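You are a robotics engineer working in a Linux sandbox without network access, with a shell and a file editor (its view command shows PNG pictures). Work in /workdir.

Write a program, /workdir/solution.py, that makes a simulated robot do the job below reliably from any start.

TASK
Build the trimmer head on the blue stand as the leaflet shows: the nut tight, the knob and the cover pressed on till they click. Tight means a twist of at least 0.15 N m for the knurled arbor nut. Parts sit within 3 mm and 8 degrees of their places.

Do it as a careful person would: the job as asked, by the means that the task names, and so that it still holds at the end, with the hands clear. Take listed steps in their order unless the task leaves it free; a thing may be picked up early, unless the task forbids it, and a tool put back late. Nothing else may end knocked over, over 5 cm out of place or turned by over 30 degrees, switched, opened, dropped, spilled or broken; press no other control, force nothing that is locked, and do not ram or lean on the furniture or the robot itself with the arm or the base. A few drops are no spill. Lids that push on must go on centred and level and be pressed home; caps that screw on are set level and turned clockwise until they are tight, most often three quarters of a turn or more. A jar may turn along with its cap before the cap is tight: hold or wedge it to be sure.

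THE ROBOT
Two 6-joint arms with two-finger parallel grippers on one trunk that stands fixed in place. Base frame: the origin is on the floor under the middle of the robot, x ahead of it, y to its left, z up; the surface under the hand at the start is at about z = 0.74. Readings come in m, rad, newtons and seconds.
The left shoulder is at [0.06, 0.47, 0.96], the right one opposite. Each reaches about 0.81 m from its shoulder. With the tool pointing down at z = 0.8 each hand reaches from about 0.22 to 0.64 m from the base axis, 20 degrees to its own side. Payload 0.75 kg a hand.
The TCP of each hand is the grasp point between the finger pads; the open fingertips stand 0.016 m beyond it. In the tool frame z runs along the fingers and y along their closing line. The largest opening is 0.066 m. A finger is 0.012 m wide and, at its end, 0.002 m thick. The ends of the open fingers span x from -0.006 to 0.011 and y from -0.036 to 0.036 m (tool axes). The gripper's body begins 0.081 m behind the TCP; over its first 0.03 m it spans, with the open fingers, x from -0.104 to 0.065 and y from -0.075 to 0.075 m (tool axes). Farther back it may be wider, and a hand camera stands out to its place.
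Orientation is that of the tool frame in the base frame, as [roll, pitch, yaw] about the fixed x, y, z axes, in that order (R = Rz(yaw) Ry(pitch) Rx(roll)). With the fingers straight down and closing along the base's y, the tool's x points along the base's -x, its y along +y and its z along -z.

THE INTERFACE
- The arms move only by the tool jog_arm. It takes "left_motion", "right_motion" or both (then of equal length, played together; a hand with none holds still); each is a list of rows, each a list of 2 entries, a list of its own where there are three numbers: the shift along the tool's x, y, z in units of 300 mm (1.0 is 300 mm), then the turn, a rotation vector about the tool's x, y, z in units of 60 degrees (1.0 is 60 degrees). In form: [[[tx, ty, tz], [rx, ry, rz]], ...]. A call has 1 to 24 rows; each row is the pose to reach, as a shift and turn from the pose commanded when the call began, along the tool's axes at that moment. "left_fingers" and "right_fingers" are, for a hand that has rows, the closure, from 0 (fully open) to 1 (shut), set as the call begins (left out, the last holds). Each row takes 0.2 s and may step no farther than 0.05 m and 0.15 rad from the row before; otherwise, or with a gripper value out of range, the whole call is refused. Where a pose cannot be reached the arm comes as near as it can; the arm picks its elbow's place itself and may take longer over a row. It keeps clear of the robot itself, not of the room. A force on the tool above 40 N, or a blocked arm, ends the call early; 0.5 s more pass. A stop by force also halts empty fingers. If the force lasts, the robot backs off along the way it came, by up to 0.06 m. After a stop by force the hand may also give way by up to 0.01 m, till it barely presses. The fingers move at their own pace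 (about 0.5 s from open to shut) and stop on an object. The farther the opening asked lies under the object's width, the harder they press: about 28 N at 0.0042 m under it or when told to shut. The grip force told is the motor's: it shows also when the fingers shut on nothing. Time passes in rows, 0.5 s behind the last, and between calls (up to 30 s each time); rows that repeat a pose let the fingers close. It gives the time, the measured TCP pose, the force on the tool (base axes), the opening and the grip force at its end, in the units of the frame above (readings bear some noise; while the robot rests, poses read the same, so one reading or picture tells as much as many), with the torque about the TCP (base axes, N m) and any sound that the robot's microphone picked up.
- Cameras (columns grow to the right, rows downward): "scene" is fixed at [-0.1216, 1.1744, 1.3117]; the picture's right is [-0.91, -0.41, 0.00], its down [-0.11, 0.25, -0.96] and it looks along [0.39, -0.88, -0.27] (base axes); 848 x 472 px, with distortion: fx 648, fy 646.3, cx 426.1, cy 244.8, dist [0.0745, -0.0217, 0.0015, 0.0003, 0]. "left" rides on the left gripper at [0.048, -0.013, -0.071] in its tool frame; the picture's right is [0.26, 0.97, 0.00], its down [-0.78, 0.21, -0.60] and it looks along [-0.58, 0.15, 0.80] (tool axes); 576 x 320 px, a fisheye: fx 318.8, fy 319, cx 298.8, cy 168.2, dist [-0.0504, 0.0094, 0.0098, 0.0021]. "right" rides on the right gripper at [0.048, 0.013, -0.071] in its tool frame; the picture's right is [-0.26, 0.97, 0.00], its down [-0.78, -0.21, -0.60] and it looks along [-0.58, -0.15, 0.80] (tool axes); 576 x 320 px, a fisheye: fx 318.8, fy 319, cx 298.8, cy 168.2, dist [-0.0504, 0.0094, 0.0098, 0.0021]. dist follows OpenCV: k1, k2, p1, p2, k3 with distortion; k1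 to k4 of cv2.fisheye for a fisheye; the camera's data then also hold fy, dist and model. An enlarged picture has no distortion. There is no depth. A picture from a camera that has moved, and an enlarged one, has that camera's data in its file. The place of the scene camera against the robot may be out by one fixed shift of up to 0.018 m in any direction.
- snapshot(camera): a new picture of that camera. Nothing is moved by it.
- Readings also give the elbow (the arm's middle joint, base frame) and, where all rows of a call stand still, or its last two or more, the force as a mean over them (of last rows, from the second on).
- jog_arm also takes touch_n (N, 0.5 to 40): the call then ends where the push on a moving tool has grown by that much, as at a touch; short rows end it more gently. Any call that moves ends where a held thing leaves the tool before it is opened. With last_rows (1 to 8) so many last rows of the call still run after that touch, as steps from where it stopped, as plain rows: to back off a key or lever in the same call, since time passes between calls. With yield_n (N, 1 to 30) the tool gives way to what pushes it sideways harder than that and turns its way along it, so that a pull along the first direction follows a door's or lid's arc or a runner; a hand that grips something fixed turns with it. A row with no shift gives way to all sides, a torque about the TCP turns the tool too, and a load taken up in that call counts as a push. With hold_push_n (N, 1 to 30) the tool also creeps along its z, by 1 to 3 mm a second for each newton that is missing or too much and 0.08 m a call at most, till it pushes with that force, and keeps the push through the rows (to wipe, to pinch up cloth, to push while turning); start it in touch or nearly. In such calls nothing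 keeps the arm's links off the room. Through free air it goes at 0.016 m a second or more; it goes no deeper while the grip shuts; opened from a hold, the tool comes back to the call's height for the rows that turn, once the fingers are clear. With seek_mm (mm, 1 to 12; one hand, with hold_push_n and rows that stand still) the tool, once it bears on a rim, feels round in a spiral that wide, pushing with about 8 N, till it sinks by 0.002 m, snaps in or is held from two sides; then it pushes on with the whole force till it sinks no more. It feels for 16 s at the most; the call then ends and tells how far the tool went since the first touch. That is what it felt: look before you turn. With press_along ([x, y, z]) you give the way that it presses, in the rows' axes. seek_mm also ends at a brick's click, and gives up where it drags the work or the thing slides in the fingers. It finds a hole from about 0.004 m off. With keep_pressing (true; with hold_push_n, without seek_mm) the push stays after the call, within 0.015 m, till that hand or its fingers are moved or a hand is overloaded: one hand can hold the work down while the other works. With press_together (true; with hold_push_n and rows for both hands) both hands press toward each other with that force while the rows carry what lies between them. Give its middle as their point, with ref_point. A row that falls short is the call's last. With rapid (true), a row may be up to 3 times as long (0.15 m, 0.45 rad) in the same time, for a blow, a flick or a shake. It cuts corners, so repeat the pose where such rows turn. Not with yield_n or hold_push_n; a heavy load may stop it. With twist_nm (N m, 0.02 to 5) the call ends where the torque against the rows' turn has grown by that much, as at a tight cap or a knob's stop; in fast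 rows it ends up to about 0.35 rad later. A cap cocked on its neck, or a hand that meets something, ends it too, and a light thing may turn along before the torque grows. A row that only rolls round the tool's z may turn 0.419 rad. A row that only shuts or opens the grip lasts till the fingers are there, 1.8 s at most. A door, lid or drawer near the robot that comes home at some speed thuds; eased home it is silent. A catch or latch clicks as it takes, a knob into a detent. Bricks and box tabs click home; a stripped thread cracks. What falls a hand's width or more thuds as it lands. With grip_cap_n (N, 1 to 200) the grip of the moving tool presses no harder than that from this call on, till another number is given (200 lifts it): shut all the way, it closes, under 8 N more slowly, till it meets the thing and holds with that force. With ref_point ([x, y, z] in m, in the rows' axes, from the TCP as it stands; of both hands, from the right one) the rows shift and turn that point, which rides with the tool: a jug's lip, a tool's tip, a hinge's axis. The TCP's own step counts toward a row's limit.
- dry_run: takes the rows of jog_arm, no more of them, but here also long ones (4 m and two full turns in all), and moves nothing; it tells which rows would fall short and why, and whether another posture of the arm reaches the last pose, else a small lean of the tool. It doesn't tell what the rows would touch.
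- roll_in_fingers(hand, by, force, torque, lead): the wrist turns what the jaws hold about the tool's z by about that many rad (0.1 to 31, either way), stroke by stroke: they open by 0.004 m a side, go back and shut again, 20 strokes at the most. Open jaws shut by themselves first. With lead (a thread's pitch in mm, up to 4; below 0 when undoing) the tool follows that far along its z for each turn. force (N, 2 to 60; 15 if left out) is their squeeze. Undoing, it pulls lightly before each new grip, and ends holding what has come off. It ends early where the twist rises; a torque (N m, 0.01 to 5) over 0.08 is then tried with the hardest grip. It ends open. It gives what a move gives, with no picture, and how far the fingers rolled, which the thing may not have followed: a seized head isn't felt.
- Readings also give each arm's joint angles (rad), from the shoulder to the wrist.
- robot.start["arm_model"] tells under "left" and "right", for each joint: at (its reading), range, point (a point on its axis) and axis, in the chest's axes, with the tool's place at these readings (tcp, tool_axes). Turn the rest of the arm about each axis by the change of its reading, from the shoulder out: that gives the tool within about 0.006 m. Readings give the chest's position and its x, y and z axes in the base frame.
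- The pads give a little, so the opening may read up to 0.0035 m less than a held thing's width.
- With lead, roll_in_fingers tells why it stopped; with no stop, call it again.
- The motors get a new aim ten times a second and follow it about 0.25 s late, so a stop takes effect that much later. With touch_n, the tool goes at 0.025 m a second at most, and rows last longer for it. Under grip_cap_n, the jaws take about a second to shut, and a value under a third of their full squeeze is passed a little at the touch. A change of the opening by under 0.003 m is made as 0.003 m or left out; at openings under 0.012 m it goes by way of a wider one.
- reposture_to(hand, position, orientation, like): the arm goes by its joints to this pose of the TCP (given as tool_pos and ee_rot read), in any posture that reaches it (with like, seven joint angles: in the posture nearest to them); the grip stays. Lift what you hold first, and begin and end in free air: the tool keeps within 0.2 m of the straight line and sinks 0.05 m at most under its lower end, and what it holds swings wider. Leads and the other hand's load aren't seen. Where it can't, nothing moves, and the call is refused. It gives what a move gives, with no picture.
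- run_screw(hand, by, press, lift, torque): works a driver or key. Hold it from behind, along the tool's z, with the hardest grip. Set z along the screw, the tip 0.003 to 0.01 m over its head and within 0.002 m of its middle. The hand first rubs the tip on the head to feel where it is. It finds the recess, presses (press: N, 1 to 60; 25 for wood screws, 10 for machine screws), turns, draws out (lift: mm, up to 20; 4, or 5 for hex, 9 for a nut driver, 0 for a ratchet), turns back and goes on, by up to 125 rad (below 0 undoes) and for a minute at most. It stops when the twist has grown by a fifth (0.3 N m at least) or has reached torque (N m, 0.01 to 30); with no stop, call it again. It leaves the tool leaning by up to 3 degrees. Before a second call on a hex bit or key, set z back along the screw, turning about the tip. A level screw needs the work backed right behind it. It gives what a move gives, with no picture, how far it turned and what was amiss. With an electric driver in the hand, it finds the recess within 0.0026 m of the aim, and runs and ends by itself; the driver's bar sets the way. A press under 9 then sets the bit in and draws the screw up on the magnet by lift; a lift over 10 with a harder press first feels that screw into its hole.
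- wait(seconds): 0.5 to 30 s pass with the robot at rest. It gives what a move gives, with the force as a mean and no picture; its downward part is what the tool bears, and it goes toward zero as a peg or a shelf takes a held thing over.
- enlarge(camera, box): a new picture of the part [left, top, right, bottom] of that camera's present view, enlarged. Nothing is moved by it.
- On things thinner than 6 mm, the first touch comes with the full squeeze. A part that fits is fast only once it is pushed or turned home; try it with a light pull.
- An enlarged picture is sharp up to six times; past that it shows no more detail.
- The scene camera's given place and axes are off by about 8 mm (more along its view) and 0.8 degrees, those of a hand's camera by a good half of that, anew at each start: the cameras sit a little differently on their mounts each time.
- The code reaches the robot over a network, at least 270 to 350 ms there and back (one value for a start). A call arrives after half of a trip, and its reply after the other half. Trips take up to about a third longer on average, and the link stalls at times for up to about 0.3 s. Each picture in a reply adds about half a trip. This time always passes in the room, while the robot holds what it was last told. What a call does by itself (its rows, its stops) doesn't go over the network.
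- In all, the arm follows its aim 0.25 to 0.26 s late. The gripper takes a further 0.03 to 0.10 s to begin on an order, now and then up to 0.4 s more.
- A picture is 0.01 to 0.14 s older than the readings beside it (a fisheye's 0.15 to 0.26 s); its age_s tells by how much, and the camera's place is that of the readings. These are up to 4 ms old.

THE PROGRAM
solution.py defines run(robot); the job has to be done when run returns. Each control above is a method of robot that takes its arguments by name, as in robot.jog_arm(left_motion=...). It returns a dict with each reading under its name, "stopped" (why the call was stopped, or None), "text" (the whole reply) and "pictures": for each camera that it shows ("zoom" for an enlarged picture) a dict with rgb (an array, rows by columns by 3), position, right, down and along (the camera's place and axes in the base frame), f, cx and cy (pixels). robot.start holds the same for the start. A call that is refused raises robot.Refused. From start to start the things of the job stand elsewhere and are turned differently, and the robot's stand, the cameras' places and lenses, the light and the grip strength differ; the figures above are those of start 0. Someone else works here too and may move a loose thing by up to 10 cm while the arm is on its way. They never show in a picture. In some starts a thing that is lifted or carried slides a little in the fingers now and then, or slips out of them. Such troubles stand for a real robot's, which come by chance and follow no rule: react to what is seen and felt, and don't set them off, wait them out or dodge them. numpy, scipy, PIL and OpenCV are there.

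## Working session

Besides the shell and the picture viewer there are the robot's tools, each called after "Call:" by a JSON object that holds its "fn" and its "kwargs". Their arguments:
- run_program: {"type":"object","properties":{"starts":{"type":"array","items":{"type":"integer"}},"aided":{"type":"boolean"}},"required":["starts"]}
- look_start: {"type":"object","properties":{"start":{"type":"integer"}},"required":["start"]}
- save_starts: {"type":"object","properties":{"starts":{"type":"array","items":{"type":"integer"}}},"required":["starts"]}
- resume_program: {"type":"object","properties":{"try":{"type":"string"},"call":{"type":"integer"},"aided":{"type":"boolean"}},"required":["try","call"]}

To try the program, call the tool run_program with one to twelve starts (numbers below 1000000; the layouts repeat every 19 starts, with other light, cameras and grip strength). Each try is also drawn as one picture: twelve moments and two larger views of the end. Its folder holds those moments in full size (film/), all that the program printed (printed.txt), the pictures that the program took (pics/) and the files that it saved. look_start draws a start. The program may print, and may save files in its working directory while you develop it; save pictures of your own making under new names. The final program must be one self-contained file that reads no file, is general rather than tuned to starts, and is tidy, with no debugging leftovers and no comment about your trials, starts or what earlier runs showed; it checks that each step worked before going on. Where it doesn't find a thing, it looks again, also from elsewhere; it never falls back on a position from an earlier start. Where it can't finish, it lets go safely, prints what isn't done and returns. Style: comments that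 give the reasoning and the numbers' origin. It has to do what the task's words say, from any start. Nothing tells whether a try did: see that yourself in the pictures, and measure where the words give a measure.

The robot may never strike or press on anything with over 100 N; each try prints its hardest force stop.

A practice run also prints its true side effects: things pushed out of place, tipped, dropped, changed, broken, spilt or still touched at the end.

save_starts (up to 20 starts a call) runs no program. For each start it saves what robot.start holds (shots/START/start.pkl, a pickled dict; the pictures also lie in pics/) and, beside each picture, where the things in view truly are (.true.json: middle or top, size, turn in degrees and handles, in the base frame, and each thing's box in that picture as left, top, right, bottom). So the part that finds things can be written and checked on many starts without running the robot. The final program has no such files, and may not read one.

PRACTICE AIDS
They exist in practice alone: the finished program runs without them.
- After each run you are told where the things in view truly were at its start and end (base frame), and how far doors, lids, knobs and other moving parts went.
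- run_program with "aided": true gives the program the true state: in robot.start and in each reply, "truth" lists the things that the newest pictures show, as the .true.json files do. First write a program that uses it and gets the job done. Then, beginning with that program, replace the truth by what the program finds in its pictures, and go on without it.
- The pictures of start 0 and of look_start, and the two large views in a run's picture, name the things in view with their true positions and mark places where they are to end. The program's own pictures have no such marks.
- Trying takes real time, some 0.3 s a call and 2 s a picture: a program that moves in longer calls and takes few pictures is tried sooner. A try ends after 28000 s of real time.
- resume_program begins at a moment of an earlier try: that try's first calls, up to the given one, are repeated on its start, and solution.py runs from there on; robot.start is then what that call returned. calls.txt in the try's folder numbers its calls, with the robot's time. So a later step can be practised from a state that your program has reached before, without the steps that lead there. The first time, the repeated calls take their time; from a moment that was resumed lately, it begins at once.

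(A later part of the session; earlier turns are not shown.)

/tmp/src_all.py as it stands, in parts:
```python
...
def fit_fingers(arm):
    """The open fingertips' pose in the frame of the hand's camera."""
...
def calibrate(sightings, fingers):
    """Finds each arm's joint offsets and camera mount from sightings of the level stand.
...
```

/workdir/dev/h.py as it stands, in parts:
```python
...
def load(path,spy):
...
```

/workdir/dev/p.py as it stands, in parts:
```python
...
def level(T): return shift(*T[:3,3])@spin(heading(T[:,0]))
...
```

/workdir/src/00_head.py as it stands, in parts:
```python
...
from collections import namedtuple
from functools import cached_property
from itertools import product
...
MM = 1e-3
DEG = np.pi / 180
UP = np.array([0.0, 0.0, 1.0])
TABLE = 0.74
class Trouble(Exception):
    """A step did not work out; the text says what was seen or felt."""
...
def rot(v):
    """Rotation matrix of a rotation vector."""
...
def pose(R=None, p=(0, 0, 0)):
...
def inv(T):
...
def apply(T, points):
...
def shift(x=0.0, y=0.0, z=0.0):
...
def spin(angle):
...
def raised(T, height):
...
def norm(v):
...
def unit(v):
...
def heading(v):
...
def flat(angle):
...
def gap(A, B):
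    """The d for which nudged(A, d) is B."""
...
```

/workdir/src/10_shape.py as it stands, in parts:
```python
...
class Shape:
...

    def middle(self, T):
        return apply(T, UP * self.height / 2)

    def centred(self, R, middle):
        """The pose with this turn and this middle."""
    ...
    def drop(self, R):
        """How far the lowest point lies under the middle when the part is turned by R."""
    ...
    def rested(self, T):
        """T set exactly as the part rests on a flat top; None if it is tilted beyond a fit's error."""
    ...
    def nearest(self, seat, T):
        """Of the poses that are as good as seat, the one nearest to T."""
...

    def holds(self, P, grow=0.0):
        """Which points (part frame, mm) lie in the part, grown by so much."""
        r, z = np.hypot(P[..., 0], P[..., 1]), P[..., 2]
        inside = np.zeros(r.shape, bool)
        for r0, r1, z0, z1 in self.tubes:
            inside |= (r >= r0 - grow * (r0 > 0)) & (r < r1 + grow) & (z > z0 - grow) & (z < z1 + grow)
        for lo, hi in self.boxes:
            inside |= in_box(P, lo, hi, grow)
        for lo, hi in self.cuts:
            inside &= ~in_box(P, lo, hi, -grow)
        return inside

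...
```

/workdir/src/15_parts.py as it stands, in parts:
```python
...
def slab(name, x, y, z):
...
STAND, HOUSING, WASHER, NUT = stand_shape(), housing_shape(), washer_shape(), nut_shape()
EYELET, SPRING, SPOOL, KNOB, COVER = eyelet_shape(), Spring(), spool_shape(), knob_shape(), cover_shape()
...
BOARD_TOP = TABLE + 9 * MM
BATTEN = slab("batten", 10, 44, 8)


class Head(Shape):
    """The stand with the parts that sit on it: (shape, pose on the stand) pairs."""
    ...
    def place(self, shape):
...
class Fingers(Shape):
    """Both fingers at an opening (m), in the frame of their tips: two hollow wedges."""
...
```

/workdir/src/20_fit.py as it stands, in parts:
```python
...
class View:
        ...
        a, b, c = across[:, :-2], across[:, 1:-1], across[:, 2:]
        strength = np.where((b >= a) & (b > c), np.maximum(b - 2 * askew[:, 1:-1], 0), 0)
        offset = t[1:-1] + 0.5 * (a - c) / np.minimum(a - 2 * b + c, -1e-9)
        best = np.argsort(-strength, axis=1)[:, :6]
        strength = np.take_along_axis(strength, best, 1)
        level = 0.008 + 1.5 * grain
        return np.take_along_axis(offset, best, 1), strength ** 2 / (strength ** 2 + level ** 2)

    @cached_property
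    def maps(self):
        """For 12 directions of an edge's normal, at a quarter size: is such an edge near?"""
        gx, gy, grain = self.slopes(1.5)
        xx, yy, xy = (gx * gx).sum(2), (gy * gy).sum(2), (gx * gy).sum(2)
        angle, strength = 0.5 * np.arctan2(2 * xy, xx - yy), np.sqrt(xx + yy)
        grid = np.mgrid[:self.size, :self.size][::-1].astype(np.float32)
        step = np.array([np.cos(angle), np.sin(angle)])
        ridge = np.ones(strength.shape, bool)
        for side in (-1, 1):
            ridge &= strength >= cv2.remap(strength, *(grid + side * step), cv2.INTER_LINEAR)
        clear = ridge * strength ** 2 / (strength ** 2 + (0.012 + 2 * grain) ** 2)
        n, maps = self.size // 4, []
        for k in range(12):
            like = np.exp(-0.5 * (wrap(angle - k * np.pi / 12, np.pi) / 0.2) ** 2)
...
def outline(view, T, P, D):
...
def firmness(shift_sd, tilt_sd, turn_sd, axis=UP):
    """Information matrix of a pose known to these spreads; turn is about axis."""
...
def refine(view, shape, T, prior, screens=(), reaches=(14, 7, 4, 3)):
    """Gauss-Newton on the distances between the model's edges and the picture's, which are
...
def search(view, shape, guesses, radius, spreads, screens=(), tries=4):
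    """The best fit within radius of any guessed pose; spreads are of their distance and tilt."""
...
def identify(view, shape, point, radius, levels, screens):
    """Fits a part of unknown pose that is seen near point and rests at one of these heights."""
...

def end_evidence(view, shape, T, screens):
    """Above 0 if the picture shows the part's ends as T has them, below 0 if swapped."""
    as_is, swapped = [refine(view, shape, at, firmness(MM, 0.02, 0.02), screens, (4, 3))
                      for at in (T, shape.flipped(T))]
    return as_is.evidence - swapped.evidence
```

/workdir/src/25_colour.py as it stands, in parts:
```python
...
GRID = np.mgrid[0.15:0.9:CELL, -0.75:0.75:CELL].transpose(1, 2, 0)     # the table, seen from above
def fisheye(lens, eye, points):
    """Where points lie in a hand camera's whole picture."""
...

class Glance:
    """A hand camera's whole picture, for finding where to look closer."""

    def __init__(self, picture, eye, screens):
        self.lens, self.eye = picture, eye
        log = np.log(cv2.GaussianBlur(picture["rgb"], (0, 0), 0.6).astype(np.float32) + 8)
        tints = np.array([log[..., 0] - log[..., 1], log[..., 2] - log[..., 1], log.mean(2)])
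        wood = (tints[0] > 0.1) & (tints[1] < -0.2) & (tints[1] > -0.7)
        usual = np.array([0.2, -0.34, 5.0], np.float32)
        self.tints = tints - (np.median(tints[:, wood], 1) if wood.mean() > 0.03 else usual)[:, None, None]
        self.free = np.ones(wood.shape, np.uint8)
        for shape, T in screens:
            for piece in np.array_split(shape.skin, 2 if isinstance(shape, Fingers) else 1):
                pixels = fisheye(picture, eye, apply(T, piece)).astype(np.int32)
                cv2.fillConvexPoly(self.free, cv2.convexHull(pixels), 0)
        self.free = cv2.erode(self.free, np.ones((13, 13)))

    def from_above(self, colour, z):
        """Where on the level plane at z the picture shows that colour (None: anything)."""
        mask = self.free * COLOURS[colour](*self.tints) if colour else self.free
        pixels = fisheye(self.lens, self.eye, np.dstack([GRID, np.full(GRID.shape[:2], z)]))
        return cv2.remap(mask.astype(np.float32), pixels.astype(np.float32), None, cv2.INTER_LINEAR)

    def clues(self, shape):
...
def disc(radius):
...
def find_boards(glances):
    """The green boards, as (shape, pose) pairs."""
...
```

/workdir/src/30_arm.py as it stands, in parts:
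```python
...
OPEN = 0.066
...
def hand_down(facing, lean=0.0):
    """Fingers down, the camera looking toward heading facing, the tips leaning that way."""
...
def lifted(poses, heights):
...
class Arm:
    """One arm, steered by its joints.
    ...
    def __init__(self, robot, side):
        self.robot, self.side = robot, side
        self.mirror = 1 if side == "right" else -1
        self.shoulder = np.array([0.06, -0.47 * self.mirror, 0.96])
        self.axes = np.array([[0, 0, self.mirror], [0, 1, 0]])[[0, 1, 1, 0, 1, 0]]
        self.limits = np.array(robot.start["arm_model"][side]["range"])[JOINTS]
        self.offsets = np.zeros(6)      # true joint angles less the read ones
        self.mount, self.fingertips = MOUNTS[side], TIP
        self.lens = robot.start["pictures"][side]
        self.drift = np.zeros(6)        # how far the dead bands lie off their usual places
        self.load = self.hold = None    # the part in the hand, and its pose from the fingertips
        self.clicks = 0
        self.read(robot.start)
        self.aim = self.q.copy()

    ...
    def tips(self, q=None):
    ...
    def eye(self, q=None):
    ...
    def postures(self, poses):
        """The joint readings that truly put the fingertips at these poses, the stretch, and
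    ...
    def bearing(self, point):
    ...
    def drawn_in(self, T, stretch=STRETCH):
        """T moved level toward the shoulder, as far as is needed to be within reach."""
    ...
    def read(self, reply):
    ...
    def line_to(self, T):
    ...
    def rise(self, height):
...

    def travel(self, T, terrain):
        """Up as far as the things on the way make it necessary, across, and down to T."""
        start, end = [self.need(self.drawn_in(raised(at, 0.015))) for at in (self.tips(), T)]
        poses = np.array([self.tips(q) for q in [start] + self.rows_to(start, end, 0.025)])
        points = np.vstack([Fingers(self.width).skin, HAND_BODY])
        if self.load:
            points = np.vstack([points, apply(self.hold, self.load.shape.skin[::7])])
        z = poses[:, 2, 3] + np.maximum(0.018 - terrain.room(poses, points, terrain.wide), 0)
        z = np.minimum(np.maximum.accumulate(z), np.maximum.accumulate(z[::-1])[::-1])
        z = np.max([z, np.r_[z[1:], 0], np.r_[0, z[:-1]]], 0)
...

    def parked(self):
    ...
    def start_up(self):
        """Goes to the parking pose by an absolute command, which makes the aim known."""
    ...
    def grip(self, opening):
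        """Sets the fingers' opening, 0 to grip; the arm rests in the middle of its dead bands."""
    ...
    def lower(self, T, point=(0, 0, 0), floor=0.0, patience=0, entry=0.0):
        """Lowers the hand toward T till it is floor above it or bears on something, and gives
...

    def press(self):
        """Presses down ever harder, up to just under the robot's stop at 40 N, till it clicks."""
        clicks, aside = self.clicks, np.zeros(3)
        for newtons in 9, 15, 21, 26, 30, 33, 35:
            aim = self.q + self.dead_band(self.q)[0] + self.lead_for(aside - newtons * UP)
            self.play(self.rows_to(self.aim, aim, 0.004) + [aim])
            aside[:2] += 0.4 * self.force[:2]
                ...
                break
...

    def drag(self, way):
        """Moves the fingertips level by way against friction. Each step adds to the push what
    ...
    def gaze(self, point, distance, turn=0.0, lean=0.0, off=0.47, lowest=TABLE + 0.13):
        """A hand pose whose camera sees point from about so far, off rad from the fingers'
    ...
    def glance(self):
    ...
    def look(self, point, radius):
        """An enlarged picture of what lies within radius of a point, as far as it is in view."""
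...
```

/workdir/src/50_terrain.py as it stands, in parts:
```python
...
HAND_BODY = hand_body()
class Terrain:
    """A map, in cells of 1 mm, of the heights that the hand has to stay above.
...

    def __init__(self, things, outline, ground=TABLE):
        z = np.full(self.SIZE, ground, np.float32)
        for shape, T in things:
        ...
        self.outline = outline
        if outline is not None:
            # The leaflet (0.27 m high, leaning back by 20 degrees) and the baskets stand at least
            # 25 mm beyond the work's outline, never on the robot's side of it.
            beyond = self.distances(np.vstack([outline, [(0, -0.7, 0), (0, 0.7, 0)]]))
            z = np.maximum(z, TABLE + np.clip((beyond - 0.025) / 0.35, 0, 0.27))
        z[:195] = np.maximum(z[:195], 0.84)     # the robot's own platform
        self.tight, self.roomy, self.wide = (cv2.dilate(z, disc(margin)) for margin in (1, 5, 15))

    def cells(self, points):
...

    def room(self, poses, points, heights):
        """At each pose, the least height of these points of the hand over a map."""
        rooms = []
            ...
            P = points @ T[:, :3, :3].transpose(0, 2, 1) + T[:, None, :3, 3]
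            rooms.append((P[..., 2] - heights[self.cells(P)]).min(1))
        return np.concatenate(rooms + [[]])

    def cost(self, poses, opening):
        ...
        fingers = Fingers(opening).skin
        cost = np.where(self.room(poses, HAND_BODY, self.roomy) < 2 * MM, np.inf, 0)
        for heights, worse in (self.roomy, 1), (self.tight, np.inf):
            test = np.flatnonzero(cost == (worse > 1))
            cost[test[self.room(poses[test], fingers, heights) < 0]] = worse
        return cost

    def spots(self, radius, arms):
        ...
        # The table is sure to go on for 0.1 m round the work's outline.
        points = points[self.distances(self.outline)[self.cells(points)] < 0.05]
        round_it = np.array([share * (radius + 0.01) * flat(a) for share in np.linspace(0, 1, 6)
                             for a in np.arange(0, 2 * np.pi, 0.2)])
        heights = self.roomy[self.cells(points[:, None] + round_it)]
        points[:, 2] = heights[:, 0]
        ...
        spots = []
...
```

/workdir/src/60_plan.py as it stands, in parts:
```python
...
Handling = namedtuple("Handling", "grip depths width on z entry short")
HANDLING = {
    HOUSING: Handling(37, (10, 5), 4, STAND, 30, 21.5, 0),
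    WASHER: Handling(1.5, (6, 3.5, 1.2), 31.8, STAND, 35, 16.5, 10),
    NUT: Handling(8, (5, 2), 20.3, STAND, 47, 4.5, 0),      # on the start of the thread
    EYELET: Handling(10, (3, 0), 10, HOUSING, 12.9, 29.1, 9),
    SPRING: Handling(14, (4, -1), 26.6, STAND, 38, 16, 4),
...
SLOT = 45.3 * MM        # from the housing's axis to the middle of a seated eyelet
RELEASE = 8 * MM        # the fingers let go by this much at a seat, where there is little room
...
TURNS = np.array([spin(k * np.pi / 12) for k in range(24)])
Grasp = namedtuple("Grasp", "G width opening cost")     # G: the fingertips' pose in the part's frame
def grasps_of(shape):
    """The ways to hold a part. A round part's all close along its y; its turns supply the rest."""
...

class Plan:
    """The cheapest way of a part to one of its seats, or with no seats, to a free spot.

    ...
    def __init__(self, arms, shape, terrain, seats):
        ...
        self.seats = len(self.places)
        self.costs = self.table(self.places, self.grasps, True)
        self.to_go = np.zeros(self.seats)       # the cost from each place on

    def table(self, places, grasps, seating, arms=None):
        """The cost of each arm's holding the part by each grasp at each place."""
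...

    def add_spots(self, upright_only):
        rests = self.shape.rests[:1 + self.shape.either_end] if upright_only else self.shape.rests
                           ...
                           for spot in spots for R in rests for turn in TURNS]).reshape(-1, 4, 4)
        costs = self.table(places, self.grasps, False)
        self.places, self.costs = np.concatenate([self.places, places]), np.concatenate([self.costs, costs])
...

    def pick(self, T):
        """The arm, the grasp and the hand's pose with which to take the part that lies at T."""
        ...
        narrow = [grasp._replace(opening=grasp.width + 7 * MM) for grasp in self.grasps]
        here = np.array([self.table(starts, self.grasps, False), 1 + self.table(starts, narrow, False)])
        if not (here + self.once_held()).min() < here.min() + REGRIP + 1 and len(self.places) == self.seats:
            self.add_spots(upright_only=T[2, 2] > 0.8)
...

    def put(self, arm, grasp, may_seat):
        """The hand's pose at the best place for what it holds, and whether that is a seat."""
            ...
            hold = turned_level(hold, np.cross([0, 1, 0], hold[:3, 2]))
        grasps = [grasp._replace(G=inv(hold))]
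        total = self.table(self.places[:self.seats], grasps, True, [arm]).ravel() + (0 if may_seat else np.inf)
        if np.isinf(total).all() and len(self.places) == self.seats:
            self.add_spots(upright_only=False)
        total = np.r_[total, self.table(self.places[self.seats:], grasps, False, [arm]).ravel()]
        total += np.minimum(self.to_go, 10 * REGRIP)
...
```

View /workdir/v/a.png

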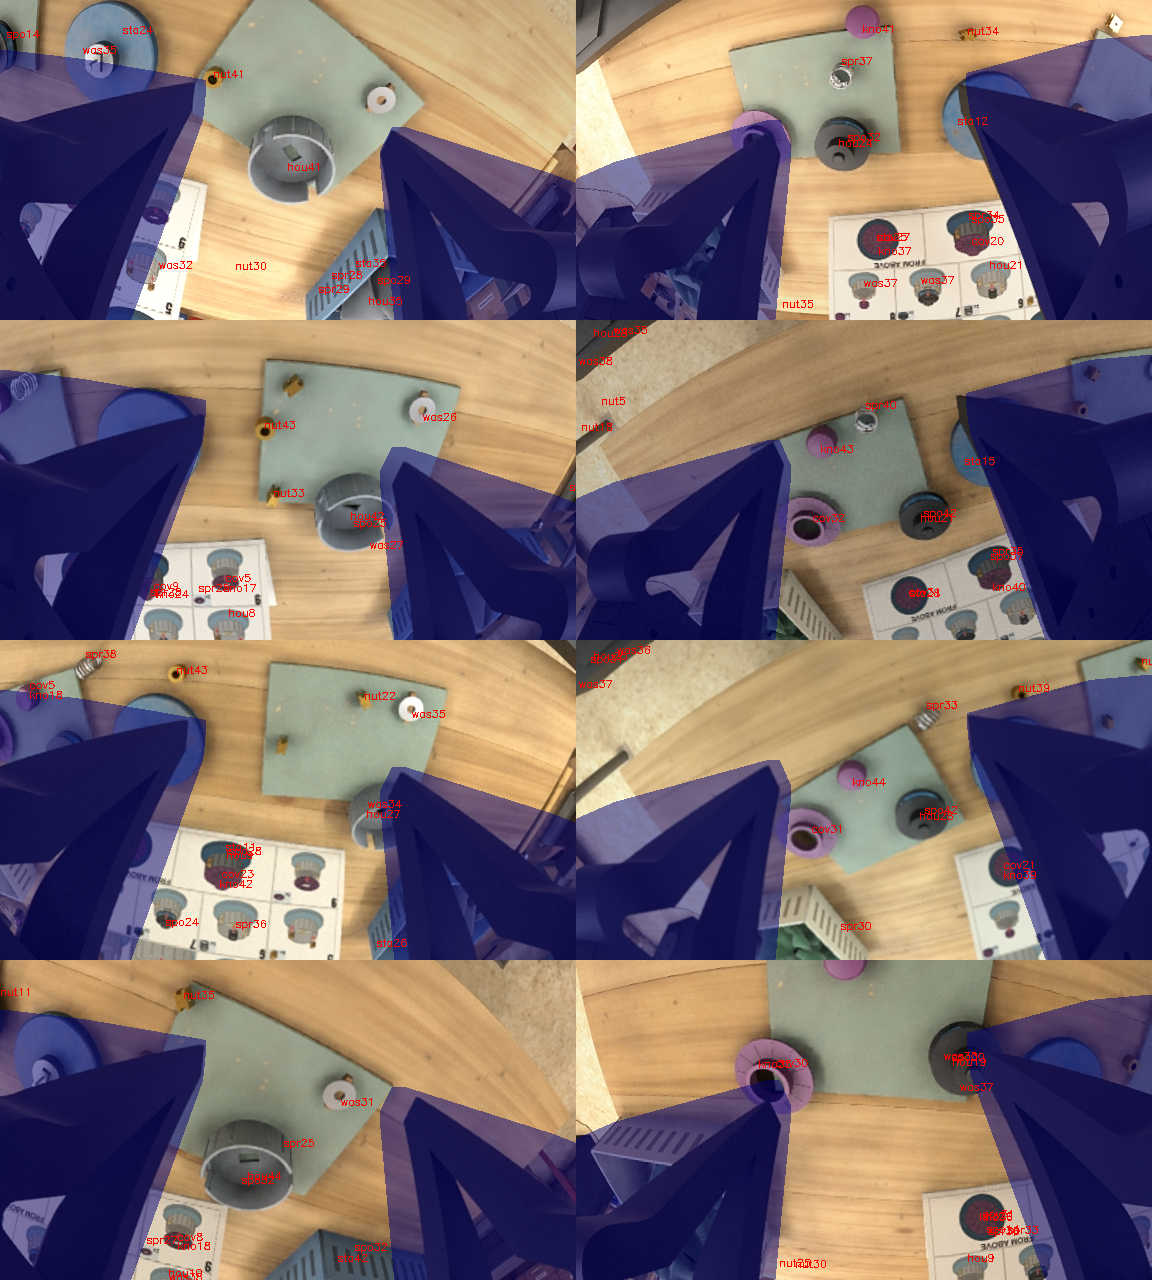

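```bash
cd /workdir && python3 - <<'E'
import re
def sub(f,a,b,n=1):
    s=open('src/'+f).read(); assert s.count(a)>=1,(f,a); assert n!=1 or s.count(a)==1,(f,a,s.count(a)); open('src/'+f,'w').write(s.replace(a,b))
sub('10_shape.py','''    def middle(self, T):
''','''    @cached_property
    def lumps(self):
        """Sets of points whose convex hulls make up the silhouette."""
        return [self.skin[::11]]

    def middle(self, T):
''')
sub('15_parts.py','''    def holds(self, P, grow=0.0):
        x, y, back''','''    @cached_property
    def lumps(self):
        _, y, z = self.skin.T
        return [self.skin[(side * y > 0) & half] for side in (-1, 1) for half in (z > -0.043, z < -0.042)]

    def holds(self, P, grow=0.0):
        x, y, back''')
sub('25_colour.py','''class Glance:
''','''def free_pixels(lens, eye, screens):
    """The part of a hand camera's whole picture that these (shape, pose) pairs leave free."""
    free = np.ones(lens["rgb"].shape[:2], np.uint8)
    for shape, T in screens:
        for lump in shape.lumps:
            cv2.fillConvexPoly(free, cv2.convexHull(fisheye(lens, eye, apply(T, lump)).astype(np.int32)), 0)
    return cv2.erode(free, np.ones((13, 13)))


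def sampled(mask, pixels):
    return cv2.remap(mask.astype(np.float32), pixels.astype(np.float32), None, cv2.INTER_LINEAR)


class Glance:
''')
sub('25_colour.py','''        self.free = np.ones(wood.shape, np.uint8)
        for shape, T in screens:
            for piece in np.array_split(shape.skin, 2 if isinstance(shape, Fingers) else 1):
                pixels = fisheye(picture, eye, apply(T, piece)).astype(np.int32)
                cv2.fillConvexPoly(self.free, cv2.convexHull(pixels), 0)
        self.free = cv2.erode(self.free, np.ones((13, 13)))
''','''        self.free = free_pixels(picture, eye, screens)
''')
sub('25_colour.py','''        pixels = fisheye(self.lens, self.eye, np.dstack([GRID, np.full(GRID.shape[:2], z)]))
        return cv2.remap(mask.astype(np.float32), pixels.astype(np.float32), None, cv2.INTER_LINEAR)
''','''        return sampled(mask, fisheye(self.lens, self.eye, np.dstack([GRID, np.full(GRID.shape[:2], z)])))
''')
sub('20_fit.py','''def end_evidence(''','''def settled(view, shape, T, levels, screens):
    """A fitted pose, bettered by knowing that a part which seems to lie flat does so, and
    most likely on one of the levels."""
    flat_down = shape.rested(T)
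    if flat_down is None:
        return T
    middle = shape.middle(flat_down)
    ray = middle - view.eye[:3, 3]
    miss = min((level + shape.drop(flat_down[:3, :3]) - middle[2] for level in levels), key=abs)
    if abs(miss) < 3 * MM:
        flat_down = shift(*ray * miss / ray[2]) @ flat_down
    return refine(view, shape, flat_down, firmness([0.005, 0.005, MM], 0.003, 0.03), screens, (5, 3)).T


def end_evidence(''')
sub('50_terrain.py','''    def __init__(self, things, outline, ground=TABLE):
        z = np.full(self.SIZE, ground, np.float32)''','''    def __init__(self, things, outline):
        z = np.full(self.SIZE, TABLE, np.float32)''')
sub('50_terrain.py','''        if outline is not None:
            # The leaflet (0.27 m high, leaning back by 20 degrees) and the baskets stand at least
            # 25 mm beyond the work's outline, never on the robot's side of it.
            beyond = self.distances(np.vstack([outline, [(0, -0.7, 0), (0, 0.7, 0)]]))
            z = np.maximum(z, TABLE + np.clip((beyond - 0.025) / 0.35, 0, 0.27))
''','''        # The leaflet (0.27 m high, leaning back by 20 degrees) and the baskets stand at least
        # 25 mm beyond the work's outline, never on the robot's side of it.
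        beyond = self.distances(np.vstack([outline, [(0, -0.7, 0), (0, 0.7, 0)]]))
        z = np.maximum(z, TABLE + np.clip((beyond - 0.025) / 0.35, 0, 0.27))
''')
sub('50_terrain.py','''    def room(self''','''    @cached_property
    def outside(self):
        """A map of the distance from the work's outline."""
        return self.distances(self.outline)

    def room(self''')
sub('50_terrain.py','self.distances(self.outline)[self.cells(points)] < 0.05','self.outside[self.cells(points)] < 0.05')
sub('30_arm.py','''    def travel(self, T, terrain):''','''    def headroom(self, poses, terrain):
        """How far the hand and its load have to be raised at these poses to pass over everything."""
        points = np.vstack([Fingers(self.width).skin, HAND_BODY])
        if self.load:
            points = np.vstack([points, apply(self.hold, self.load.shape.skin[::7])])
        return np.maximum(0.018 - terrain.room(poses, points, terrain.wide), 0)

    def travel(self, T, terrain):''')
sub('30_arm.py','''        points = np.vstack([Fingers(self.width).skin, HAND_BODY])
        if self.load:
            points = np.vstack([points, apply(self.hold, self.load.shape.skin[::7])])
        z = poses[:, 2, 3] + np.maximum(0.018 - terrain.room(poses, points, terrain.wide), 0)
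''','''        z = poses[:, 2, 3] + self.headroom(poses, terrain)
''')
sub('30_arm.py','''        self.load = self.hold = None    # the part in the hand, and its pose from the fingertips
''','''        self.load = self.grasp = None   # the part in the hand, and how it was taken
        self.hold = None                # its pose from the fingertips
''')
sub('60_plan.py','''HANDLING = {
''','''HANDLING = {
    STAND: Handling(23, (3,), 41.5, None, 0, 0, 0),         # by its hub
''')
E
cat > src/70_bench.py <<'E'

# --------------------------------------------------------------- what lies on the bench

LEAFLET = [HOUSING, WASHER, NUT, EYELET, EYELET, SPRING, SPOOL, KNOB, COVER]
RIVALS = {NUT: [EYELET], EYELET: [NUT], WASHER: [SPRING]}   # whose picture a model may also fit
# The stand is looked at from these (distance, turn, lean), which move every joint.
CALIBRATION_VIEWS = [(0.26, 0, 0), (0.22, -1.1, -0.15), (0.24, -0.6, 0.2),
                     (0.22, 0, -0.4), (0.24, 0.6, 0.2), (0.22, 1.1, -0.15)]


class Thing:
    """A part, or the stand with what sits on it, and where it was last seen."""

    def __init__(self, shape):
        self.shape = shape
        self.T = self.near = None   # its pose, or while that is unknown, a point near it
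        self.fast = False           # it has clicked, or is tight
        self.failures = 0           # to seat it with the present grip

    @property
    def middle(self):
        return self.shape.middle(self.T)

    def lose(self, T):
        self.T, self.near = None, self.shape.middle(T)


class Bench:
    """Finds the things with the hand cameras, and keeps the hands clear of them."""

    def __init__(self, robot):
        self.arms = [Arm(robot, side) for side in ("left", "right")]
        self.busy = None            # the arm that is not parked
        self.head = Thing(Head([(STAND, np.eye(4))]))
        self.loose = [Thing(shape) for shape in LEAFLET]
        self.boards, self.battens = [], []
        self.outline = np.zeros((0, 3))     # points round all that was seen of the work

    @property
    def holder(self):
        return next((arm for arm in self.arms if arm.load), None)

    def lying(self):
        return [thing for thing in [self.head] + self.loose if all(thing is not arm.load for arm in self.arms)]

    def known(self, but=None):
        return [(thing.shape, thing.T) for thing in self.lying() if thing.T is not None and thing is not but]

    def terrain(self, but=None, more=()):
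        return Terrain([*self.boards, *self.battens, *self.known(but), *more], self.outline)

    def on_head(self, point):
        return self.head.T is not None and norm((point - self.head.middle)[:2]) < STAND.radius + 0.01

    def levels(self, thing, point):
        """The heights on which a thing that is seen near this point may rest."""
        if thing is self.head:
            return [TABLE]
        if self.on_head(point):
            return list(TABLE + np.arange(0, self.head.shape.height + 0.004, 0.008))
        return [TABLE, BOARD_TOP] + [BOARD_TOP + BATTEN.height] * (thing.shape is WASHER)

    def note(self, thing, T):
        thing.T = T
        rim = np.array([thing.shape.radius * flat(k * np.pi / 6) for k in range(12)])
        self.outline = np.vstack([self.outline, thing.middle + rim])

    # --- getting about

    def nearest_arm(self, point):
        return min(self.arms, key=lambda arm: (arm.load is not None, arm.distance(point)))

    def park(self):
        if self.busy:
            self.busy.travel(self.busy.parked(), self.terrain())
        self.busy = None

    def move(self, arm, T):
        """One arm works at a time; the other waits by its shoulder."""
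        if self.busy is not arm:
            self.park()
        self.busy = arm
        arm.travel(T, self.terrain())

    def hover(self, arm, T):
        """Moves to T, or as far above it as is needed to be clear of everything."""
        self.move(arm, arm.drawn_in(raised(T, arm.headroom(T[None], self.terrain())[0]), 0.585))
        if not arm.load:
            arm.grip(OPEN)

    # --- finding

    def get_bearings(self):
        """Finds the stand and calibrates both arms on it."""
        sightings, fingers, stay = [], {}, 0
        for arm in self.arms:
            fingers[arm] = self.find_fingers(arm)
            for distance, turn, lean in CALIBRATION_VIEWS * 3:
                if self.head.T is None:
                    self.find_stand(arm)
                    stay += 1
                self.hover(arm, arm.gaze(self.head.middle, distance, turn, lean))
                view = arm.look(self.head.middle, 0.09)
                # Before its calibration an arm may be wrong by 3 cm.
                ray = unit(self.head.middle - view.eye[:3, 3])
                guesses = [shift(*ray * error) @ self.head.T for error in np.linspace(-0.03, 0.03, 13)]
                fit = search(view, STAND, guesses, 0.04, (0.02, 0.06), arm.screens())
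                if fit.score < STAND.sure:
                    self.head.lose(self.head.T)
                    continue
                sightings.append((arm, arm.q, inv(view.eye) @ fit.T, stay))
                misfits = calibrate(sightings, fingers)
                self.outline = self.outline[:0]
                self.note(self.head, arm.eye() @ sightings[-1][2])
                good = [s for s, misfit in zip(sightings, misfits) if misfit < 1.6 * MM]
                if sum(s[0] is arm for s in good) >= len(CALIBRATION_VIEWS):
                    sightings = good
                    break
            else:
                raise Trouble(f"the {arm.side} camera's views of the stand do not agree")
        calibrate(sightings, fingers)

    def find_fingers(self, arm):
        """The black fingers need a light background, so the hand tries several places."""
        for y in 0.13, 0.2, 0.05, 0.27:
            self.hover(arm, pose(hand_down(0.35 * arm.mirror, 0.2), (0.33, -y * arm.mirror, TABLE + 0.29)))
            fit = fit_fingers(arm)
            if fit.score > 0.4:
                return fit.T
        raise Trouble(f"the {arm.side} camera does not make out its fingers")

    def find_stand(self, arm):
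        """Scans the middle of the table, with an arm that need not be calibrated yet."""
        targets = [np.array([x, y, TABLE]) for x in (0.45, 0.33) for y in (0, -0.2, 0.2)]
        for target in [self.head.near] * (self.head.near is not None) + targets:
            self.hover(arm, arm.gaze(target, 0.42, off=0.36))
            clues = sorted(arm.glance().clues(STAND), key=lambda clue: 0.6 * norm(clue[1] - target) - clue[0])
            for _, point in clues[:2]:
                view = arm.look(point, 0.11)
                fit = identify(view, self.head.shape, point, 0.05, TABLE + np.linspace(-0.045, 0.045, 11), arm.screens())
                if fit.score > STAND.sure and fit.count > 150:
                    return self.note(self.head, fit.T)
        raise Trouble("the stand is nowhere to be seen")

    def glance_at(self, point, turn, distance=0.38):
        arm = self.nearest_arm(point)
        self.hover(arm, arm.gaze(np.r_[point[:2], TABLE], distance, turn, -0.15, off=0.42))
        return arm.glance()

    def survey(self):
        """Finds the boards, which lie to either side of the stand, and then the parts."""
        glances = []
        for side in 1, -1:
            target = self.head.middle + [0, 0.22 * side, 0]
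            for turn in 0, -0.7, 0.7:
                glances.append(self.glance_at(target, turn))
                self.boards = [board for board in find_boards(glances) if norm(board[1][:3, 3] - self.head.middle) < 0.45]
                target = next((T[:3, 3] for _, T in self.boards if norm(T[:3, 3] - target) < 0.25), target)
        self.outline = np.vstack([self.outline] + [apply(T, shape.skin[::41]) for shape, T in self.boards])
        self.follow_clues(glances)
        for shape, T in self.known():
            if shape is WASHER and shape.middle(T)[2] > BOARD_TOP + 5 * MM and self.boards:
                board, at = min(self.boards, key=lambda board: norm(board[1][:3, 3] - T[:3, 3]))
                along = heading(at[:, np.argmax(board.boxes[0][1][:2])])
                self.battens = [(BATTEN, shift(*T[:2, 3], BOARD_TOP) @ spin(along))]
        return True

    def find_missing(self):
        """Looks where a lost thing was last seen, then all over the work, from ever other sides."""
        for thing in self.lying():
            targets = [T[:3, 3] for _, T in self.boards]
            targets += [np.mean(self.outline, 0) + [x, y, 0] for x in (-0.08, 0.08) for y in (0, -0.35, 0.35)]
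            for turn, target in product((0, -0.9, 0.9), [thing.near] * (thing.near is not None) + targets):
                if thing.T is None:
                    self.follow_clues([self.glance_at(target, turn)])
            if thing.T is None:
                raise Trouble(f"the {thing.shape.name} is nowhere to be seen")

    def follow_clues(self, glances):
        """Takes a close look at the likeliest patches of each missing thing's colour."""
        terrain = self.terrain()

        def promise(strength, point):
            astray = max(terrain.outside[terrain.cells(point)] - 0.04, 0)
            taken = any(norm((point - shape.middle(T))[:2]) < shape.radius + 0.008 for shape, T in self.known())
            return strength - 3 * astray - 0.2 * taken

        for thing in self.lying():
            clues = [clue for glance in glances if thing.T is None for clue in glance.clues(thing.shape)]
            clues = [(promise(*clue), clue[1]) for clue in clues]
            if thing.T is None and thing.near is not None and self.on_head(thing.near):
                clues.append((0.15, self.head.T[:3, 3] + 0.045 * UP))    # grey on grey gives no clue
            tried = []
            for chance, point in sorted(clues, key=lambda clue: -clue[0]):
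                if thing.T is not None or chance < 0.02 or len(tried) > len(glances) // 2 + 2:
                    break
                if all(norm(point - other) > 0.015 for other in tried):
                    tried.append(point)
                    self.examine(thing, point)

    def examine(self, thing, point):
        arm, shape = self.nearest_arm(point), thing.shape
        self.hover(arm, arm.gaze(point, 0.17 + shape.extent))
        view, screens = arm.look(point, shape.extent + 0.025), arm.screens() + self.known()
        levels = self.levels(thing, point)
        fit = identify(view, shape, point, 0.025, levels, screens)
        others = self.known()
        if self.head.T is not None:
            others += [(member, self.head.T @ T) for member, T in self.head.shape.members]
        if fit.score < shape.sure or any(other.colour == shape.colour and
                                         norm(other.middle(T) - shape.middle(fit.T)) < 0.009 for other, T in others):
            return
        middle = shape.middle(fit.T)
        if all(identify(view, rival, middle, 0.006, levels, screens).evidence < fit.evidence
               for rival in RIVALS.get(shape, ())):
            self.note(thing, settled(view, shape, fit.T, levels[:3], screens))

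    # --- looking again

    def see(self, arm, thing, radius):
        """Measures a thing's pose anew from where the arm is; someone may have moved it."""
        shape, levels = thing.shape, self.levels(thing, thing.middle)
        view, screens = arm.look(thing.middle, shape.extent + radius), arm.screens() + self.known(thing)
        fit = search(view, shape, [thing.T], radius, (0.004, 0.05), screens)
        if fit.score < shape.sure + 0.15:
            anew = identify(view, shape, thing.middle, 0.02, levels, screens)
            fit = anew if anew.score > fit.score + 0.05 else fit
        if fit.score < shape.sure - 0.08:
            thing.lose(thing.T)
            raise Trouble(f"the {shape.name} is not where it was")
        self.note(thing, settled(view, shape, fit.T, levels[:3], screens))

    def see_member(self, arm, shape):
        """Measures where a part that has some play sits on the stand."""
        head = self.head.shape
        T = self.head.T @ head.place(shape)
        rest = [(member, at) for member, at in head.members if member is not shape]
        screens = arm.screens() + [(member, self.head.T @ at) for member, at in rest]
        view = arm.look(shape.middle(T), shape.extent + 0.004)
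        fit = search(view, shape, [T], 3 * MM, (MM, 0.02), screens)
        if fit.score > shape.sure:
            self.head.shape = Head(rest + [(shape, inv(self.head.T) @ fit.T)])

    def see_held(self, arm):
        """Measures how the part lies in the fingers; it may have slid, or swung between the pads."""
        shape, T = arm.load.shape, arm.tips() @ arm.hold
        view, screens = arm.look(shape.middle(T), shape.extent + 0.008), arm.screens()[:1]
        pivot = arm.tips() @ shift(z=-4 * MM)
        guesses = [pivot @ pose(rot([0, angle, 0]), (0, 0, z)) @ inv(pivot) @ T
                   for angle in np.linspace(-0.6, 0.6, 13) for z in (0, 4 * MM)]
        fit = search(view, shape, [T], 4 * MM, (2 * MM, 0.05), screens)
        if fit.score < shape.sure + 0.2:
            fit = max(fit, search(view, shape, guesses, 8 * MM, (3 * MM, 0.08), screens), key=lambda f: f.evidence)
        if fit.score > shape.sure - 0.15:
            arm.hold = inv(arm.tips()) @ fit.T

    def inspect(self, thing):
        arm = self.nearest_arm(thing.middle)
        on_head = self.on_head(thing.middle)
        if on_head and self.busy and not self.busy.load and self.busy.distance(thing.middle) < 0.66:
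            arm = self.busy
        self.hover(arm, arm.gaze(self.head.middle, 0.22, lean=-0.1) if on_head else
                   arm.gaze(thing.middle, 0.17 + thing.shape.extent))
        if on_head and thing is not self.head:
            before = self.head.T
            self.see(arm, self.head, 0.015)
            thing.T = self.head.T @ inv(before) @ thing.T
        self.see(arm, thing, 0.015)

E
cat > src/80_job.py <<'E'

# --------------------------------------------------------------------------- the job

REACH = 0.572           # up to here from its shoulder, a hand can stand upright over the nut
NUT_HOME = 38 * MM      # the nut's height on the stand when it bears on the washer
PITCH = 1.5 * MM
TIGHT = 0.17            # N m; the task asks for 0.15


class Job(Bench):
    """Each step tells whether its aim is reached; else it does the next thing toward it."""

    def __init__(self, robot):
        super().__init__(robot)
        self.dragged = np.zeros(3)      # how far the stand has been drawn from its place

    def build(self):
        for arm in self.arms:
            arm.start_up()
        self.get_bearings()
        self.survey()
        for part in list(self.loose):
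            if part.shape in (HOUSING, NUT):
                self.persist(self.draw_stand_near)
            self.persist(self.mount, part)
        self.persist(self.push_stand_back)

    def persist(self, step, *arguments):
        troubles = []
        for _ in range(18):
            try:
                self.find_missing()
                if step(*arguments):
                    return
            except Trouble as trouble:
                troubles.append(trouble)
                if len(troubles) > 7:
                    raise
        raise Trouble("it does not come right")

    def give_up(self):
        """Puts down what a hand holds, on a free spot if there is one, and takes the hands away."""
        for _ in range(3):
            with suppress(Trouble):
                if self.holder:
                    self.carry(self.holder.load, [])
                return self.park()

    # --- parts

    def seats(self, shape):
        how = HANDLING[shape]
        seat = self.head.T @ self.head.shape.place(how.on) @ shift(z=how.z * MM)
        seats = [seat]
        if shape is EYELET:
            filled = [self.head.T @ T for member, T in self.head.shape.members if member is EYELET]
            seats = [slot for slot in (seat @ shift(SLOT), seat @ shift(-SLOT))
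                     if all(norm((slot - T)[:3, 3]) > 0.02 for T in filled)]
        return seats if shape.round else seats + [seat @ spin(np.pi) for seat in seats]

    def seat_for(self, shape, T):
        return shape.nearest(min(self.seats(shape), key=lambda seat: norm((seat - T)[:3, 3])), T)

    def mount(self, part):
        """Brings a part to its seat, and sees that it is there."""
        shape = part.shape
        if not self.holder:
            self.inspect(part)
            seat = self.seat_for(shape, part.T)
            off, turned = part.middle - shape.middle(seat), norm(gap(seat, part.T)[3:])
            if shape is NUT:
                off[2] += HANDLING[NUT].z * MM - NUT_HOME
                part.fast &= off[2] < 1.5 * MM
                if norm(off[:2]) < 2.5 * MM and off[2] < 11.5 * MM and turned < 8 * DEG and not part.fast:
                    self.tighten(part, off[2])
                    return False
            if norm(off) < 2.5 * MM and turned < 6 * DEG and (part.fast or shape not in (NUT, KNOB, COVER)):
                self.loose.remove(part)
                sits = seat if shape in (WASHER, NUT) else part.T
                self.head.shape = Head(self.head.shape.members + [(shape, inv(self.head.T) @ sits)])
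                return True
        self.carry(part, self.seats(shape))
        return False

    def carry(self, part, seats, keep_free=()):
        """Takes the part one stage on its way: to a seat, or to a spot where it is gripped anew."""
        plan = Plan(self.arms, part.shape, self.terrain(part, keep_free), seats)
        if not self.holder:
            self.pick(part, *plan.pick(part.T, self.terrain(part)))
        arm = self.holder
        self.see_held(arm)
        T, seating = plan.put(arm, may_seat=part.failures < 2)
        if seating:
            part.failures += 1
            self.insert(arm, T @ arm.hold)
        else:
            self.set_down(arm, T @ arm.hold)

    def pick(self, part, arm, grasp, T):
        shape, G, before = part.shape, inv(part.T) @ T, part.T
        self.hover(arm, T @ shift(z=-0.045))
        self.see(arm, part, 0.008)
        if norm(gap(before, part.T)[3:]) > 8 * DEG:
            raise Trouble(f"the {shape.name} lies otherwise than it seemed to")
        T = part.T @ G
        arm.grip(grasp.opening)
        self.move(arm, raised(T, max(apply(part.T, shape.skin)[:, 2].max() - T[2, 3], 0) + 7 * MM))
        # Where the tips are to graze the ground, they are let down till they feel it.
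        grazing = self.terrain(part).room(T[None], Fingers(grasp.opening).skin, "tight")[0] < MM
        if arm.lower(T, floor=-1.5 * MM * grazing, entry=0.04) > 2.5 * MM:
            raise Trouble(f"the fingers met something on their way to the {shape.name}")
        arm.grip(0)
        # The pads give, so the opening may read up to 3.5 mm less than the part's width.
        if not max(grasp.width - 4 * MM, 1.5 * MM) < arm.width < grasp.width + 2 * MM:
            arm.grip(grasp.opening)
            raise Trouble(f"the fingers did not close on the {shape.name} as planned")
        arm.load, arm.grasp, arm.hold = part, grasp, inv(arm.tips()) @ part.T
        arm.hold[1, 3] = inv(G)[1, 3]       # the fingers centre it
        part.fast, part.failures = False, 0
        arm.rise(0.045)

    def let_go(self, arm, play):
        part, arm.load = arm.load, None
        part.T = arm.tips() @ arm.hold
        arm.grip(arm.grasp.width + play)
        arm.rise(0.025)

    def set_down(self, arm, place):
        shape = arm.load.shape
        self.move(arm, raised(place, 0.012) @ inv(arm.hold))
        self.see_held(arm)
        arm.lower(place @ inv(arm.hold), shape.middle(arm.hold), floor=-4 * MM)
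        self.let_go(arm, arm.grasp.opening - arm.grasp.width)

    def view_seat(self, arm, T):
        """Looks at the head from as near to T as the part in the hand leaves it in sight."""
        free = free_pixels(arm.lens, arm.eye(), arm.screens())
        skin = self.head.shape.skin
        points = apply(self.head.T, skin[::len(skin) // 300])
        poses = np.array([arm.drawn_in(shift(*aside * flat(k * np.pi / 6) + above * UP) @ T, 0.58)
                          for aside in (0, 0.03, 0.06, 0.09, 0.12) for k in range(12) for above in (0, 0.04)])
        poses = lifted(poses, arm.headroom(poses, self.terrain()))
        poses = poses[arm.postures(poses)[2]]
        camera = inv(arm.tips()) @ arm.eye()
        seen = sampled(free, np.array([fisheye(arm.lens, at @ camera, points) for at in poses])).mean(1)
        away = np.linalg.norm((poses - T)[:, :3, 3], axis=1)
        self.hover(arm, poses[np.argmax(np.minimum(seen, 0.55) - 1.5 * away)])
        self.see(arm, self.head, 0.012)
        base = HANDLING[arm.load.shape].on
        if base is not STAND:
            self.see_member(arm, base)

    def insert(self, arm, place):
        part, shape = arm.load, arm.load.shape
        entry, clicks = HANDLING[shape].entry * MM, arm.clicks
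        self.view_seat(arm, raised(place, entry + 0.02) @ inv(arm.hold))
        seat = self.seat_for(shape, place)
        for _ in range(2):
            hold = arm.hold
            self.move(arm, raised(seat, entry + 7 * MM) @ inv(hold))
            self.see_held(arm)
            if norm(gap(hold, arm.hold) / np.repeat([2 * MM, 1.5 * DEG], 3)) < 1:
                break
        T = seat @ inv(arm.hold)
        foot = apply(inv(T), shape.middle(seat) - UP * shape.height / 2)
        # Where the fingers would land before the part does, it is let go to slide home.
        floor = max(1.5 * MM - self.terrain().room(T[None], Fingers(arm.grasp.width + RELEASE).skin, "tight")[0], -2 * MM)
        height = arm.lower(T, foot, floor, 3, entry)
        for turn in 2, -2, 4, -4:
            if shape is HOUSING and 2 * MM < height < 7 * MM:       # it sits on top of the key
                height = arm.lower(seat @ spin(turn * DEG) @ inv(arm.hold), foot, floor, 1)
        if height > max(floor, 0) + (4 if shape in (KNOB, COVER) else 2.2) * MM:
            arm.rise(entry + 0.01 - height)
            raise Trouble(f"the {shape.name} stops {height / MM:.0f} mm above its seat")
        if shape in (KNOB, COVER):
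            with suppress(Trouble):
                arm.press(clicks)
            part.fast = arm.clicks > clicks
            if not (part.fast and arm.load):
                raise Trouble(f"the {shape.name} does not click")
        self.let_go(arm, RELEASE)
        part.T = seat

    def tighten(self, nut, loose):
        """Turns the nut down by loose, stroke by stroke, and on till the twist has stopped two
        strokes in a row. The last ones are short: fingers that slip for long roll off the nut."""
        axis = self.head.T[:3, 3]
        arm = self.nearest_arm(axis)
        T = pose(hand_down(arm.bearing(axis)), axis + (NUT_HOME + loose + 3 * MM) * UP)
        self.hover(arm, raised(T, 0.07))
        self.see(arm, self.head, 0.008)
        T, axis = shift(*self.head.T[:3, 3] - axis) @ T, self.head.T[:3, 3]
        arm.grip(0.03)
        self.move(arm, raised(T, 0.02))
        if arm.lower(T, entry=0.04) > 2.5 * MM:
            raise Trouble("the fingers met something on their way to the nut")
        stops = 0
        for _ in range(int(loose / PITCH * 1.2) + 7):
            stroke = np.clip(2 * np.pi * loose / PITCH + 0.6, 2.0, 5.4)
            high = arm.tips()[2, 3] - (axis[2] + NUT_HOME + max(loose, 0) + 3 * MM)
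            arm.roll(-stroke / 2, axis, high * (high > MM))
            arm.grip(0)
            gripped, start = arm.width > 0.015, arm.q[5]
            stops = 0 if not gripped or arm.roll(stroke / 2, axis, twist_nm=TIGHT) else stops + 1
            loose -= abs(arm.q[5] - start) * PITCH / (2 * np.pi)
            arm.grip(0.028)
            if stops == 2 or not gripped:
                break
        nut.fast = stops == 2
        nut.T = NUT.centred(nut.T[:3, :3], axis + (NUT_HOME + max(loose, 0) + NUT.height / 2) * UP)
        arm.rise(0.025)

    # --- the stand

    def draw_stand_near(self):
        """The nut can only be turned by an upright hand, so a far stand is drawn nearer first.
        It weighs more than a hand may lift, and slides on the table."""
        if not self.holder and min(arm.distance(self.head.middle) for arm in self.arms) < REACH:
            return True
        way, in_the_way = self.stand_way()
        if self.holder or in_the_way:
            part = self.holder.load if self.holder else in_the_way[0]
            if not self.holder:
                self.inspect(part)
            self.carry(part, [], [(LANE, shift(*share * way) @ self.head.T) for share in (0, 0.5, 1)])
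            return False
        self.inspect(self.head)
        grasps = grasps_of(STAND)
        if len(self.head.shape.members) > 1:    # the housing covers the hub, so by the stud
            grasps = [Grasp(raised(grasp.G, 21 * MM), 0.01, 0.024, 0) for grasp in grasps]
        starts = self.head.T @ TURNS
        poses = starts[:, None] @ np.array([grasp.G for grasp in grasps])
        # The pads creep off the hub when they are pulled edgewise, so pulling flat is preferred.
        cost = (handling_costs(self.arms, self.terrain(), starts, grasps)
                + handling_costs(self.arms, self.terrain(self.head), shift(*way) @ starts, grasps)
                - 2 * np.abs(poses[..., :3, 1] @ unit(way))[..., None])
        if np.isinf(cost.min()):
            raise Trouble("the stand is out of reach")
        start, index, side = np.unravel_index(cost.argmin(), cost.shape)
        arm, T = self.arms[side], poses[start, index]
        edgewise = np.cross(T[:3, 1], UP)
        self.shove(arm, shift(*-4 * MM * (edgewise @ unit(way)) * edgewise) @ T, grasps[index].opening, 0, way)
        return False

    def stand_way(self):
        """The best shift that brings the stand within reach, and the parts that lie in its way."""
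        here, terrain = self.head.T[:3, 3], self.terrain()
        ways = np.mgrid[-0.25:0:0.01, -0.2:0.2:0.01, 0:1].reshape(3, -1).T
        distances = np.array([arm.distance(here + ways) for arm in self.arms])
        near = distances.min(0) < REACH - 0.02
        ways, lengths = ways[near], np.linalg.norm(ways[near], axis=1)
        # Short, within the other arm's reach too, and not toward the table's edge.
        cost = lengths + np.maximum(distances.max(0)[near] - 0.61, 0) + 4 * terrain.outside[terrain.cells(here + ways)]

        def gaps(shape, T):
            points = (apply(T, shape.skin[::13]) - here) * [1, 1, 0]
            ahead = points @ ways.T / lengths
            aside = (points ** 2).sum(1)[:, None] - ahead ** 2 + np.maximum(ahead - lengths, 0) ** 2
            return np.sqrt(np.where(ahead > 0, np.abs(aside), 1).min(0)) - STAND.radius

        for board in self.boards:
            cost += np.interp(gaps(*board), [0, 0.004, 0.015], [1, 0.05, 0])
        rooms = [gaps(part.shape, part.T) if part in self.lying() else 1 + 0 * cost for part in self.loose]
        best = np.argmin(cost + np.interp(rooms, [0.0059, 0.006, 0.025], [0.08, 0.02, 0]).sum(0))
        return ways[best], [part for part, room in zip(self.loose, rooms) if room[best] < 0.006]

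    def push_stand_back(self):
        """Returns the stand to its place, with the open fingers against its rim."""
        if norm(self.dragged) < 0.02:
            return True
        self.inspect(self.head)
        terrain, options = self.terrain(), []
        for arm, turn, lean in product(self.arms, (0, -0.2, 0.2, -0.4, 0.4), (0.45, 0.35)):
            along = flat(heading(-self.dragged) + turn)
            # The open fingers touch the rim when their tips are 62 mm from the stand's axis.
            T = pose(hand_down(heading(along), lean), self.head.T[:3, 3] - 0.072 * along + 8 * MM * UP)
            way = (0.01 - self.dragged @ along) * along
            cost = arm.strain(np.array([T, shift(*way) @ T])).max() + terrain.cost(T[None], OPEN)[0] + 10 * abs(turn)
            options.append((cost, arm, T, way))
        cost, arm, T, way = min(options, key=lambda option: option[0])
        if np.isinf(cost):
            raise Trouble("there is no room to push the stand back")
        self.shove(arm, T, OPEN, OPEN, way)
        return False

    def shove(self, arm, T, opening, holding, way):
        """Sets the fingers on the stand at T, slides it, and looks how far it has come."""
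        G = inv(self.head.T) @ T
        self.hover(arm, T @ shift(z=-0.07))
        self.see(arm, self.head, 0.008)
        before = self.head.T
        arm.grip(opening)
        self.move(arm, raised(before @ G, 0.014))
        if arm.lower(before @ G) > 2.5 * MM:
            raise Trouble("the fingers met something on their way to the stand")
        arm.grip(holding)
        with suppress(Trouble):
            arm.drag(way)
        arm.grip(opening)
        if holding:
            arm.line_to(shift(*-6 * MM * unit(way)) @ arm.tips())
        arm.rise(0.03)
        self.head.T = shift(*way) @ before
        with suppress(Trouble):
            self.inspect(self.head)
        self.find_missing()
        self.dragged += (self.head.T - before)[:3, 3] * [1, 1, 0]


def run(robot):
    job = Job(robot)
    try:
        job.build()
        job.park()
    except (Trouble, robot.Refused) as trouble:
        left = ", ".join(part.shape.name for part in job.loose) or "the stand's return to its place"
        print(f"Not done: {left}. Last trouble: {trouble}")
        with suppress(robot.Refused):
            job.give_up()
E
python3 - <<'E'
def sub(f,a,b,n=1):
    s=open('src/'+f).read(); assert s.count(a)>=1,(f,a); assert n!=1 or s.count(a)==1,(f,a,s.count(a)); open('src/'+f,'w').write(s.replace(a,b))
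sub('00_head.py','from functools','from contextlib import suppress\nfrom functools')
sub('15_parts.py','''BATTEN = slab("batten", 10, 44, 8)
''','''BATTEN = slab("batten", 10, 44, 8)
LANE = slab("lane", 170, 170, 12)       # room that is kept free round the stand
''')
sub('50_terrain.py','''        self.tight, self.roomy, self.wide = (cv2.dilate(z, disc(margin)) for margin in (1, 5, 15))
''','''        self.maps = {0: z}

    def heights(self, points, margin):
        """The greatest height within a margin (mm) of each point."""
        if margin not in self.maps:
            self.maps[margin] = cv2.dilate(self.maps[0], disc(margin))
        return self.maps[margin][self.cells(points)]
''')
sub('50_terrain.py','''    def room(self, poses, points, heights):
        """At each pose, the least height of these points of the hand over a map."""''','''    def room(self, poses, points, margin):
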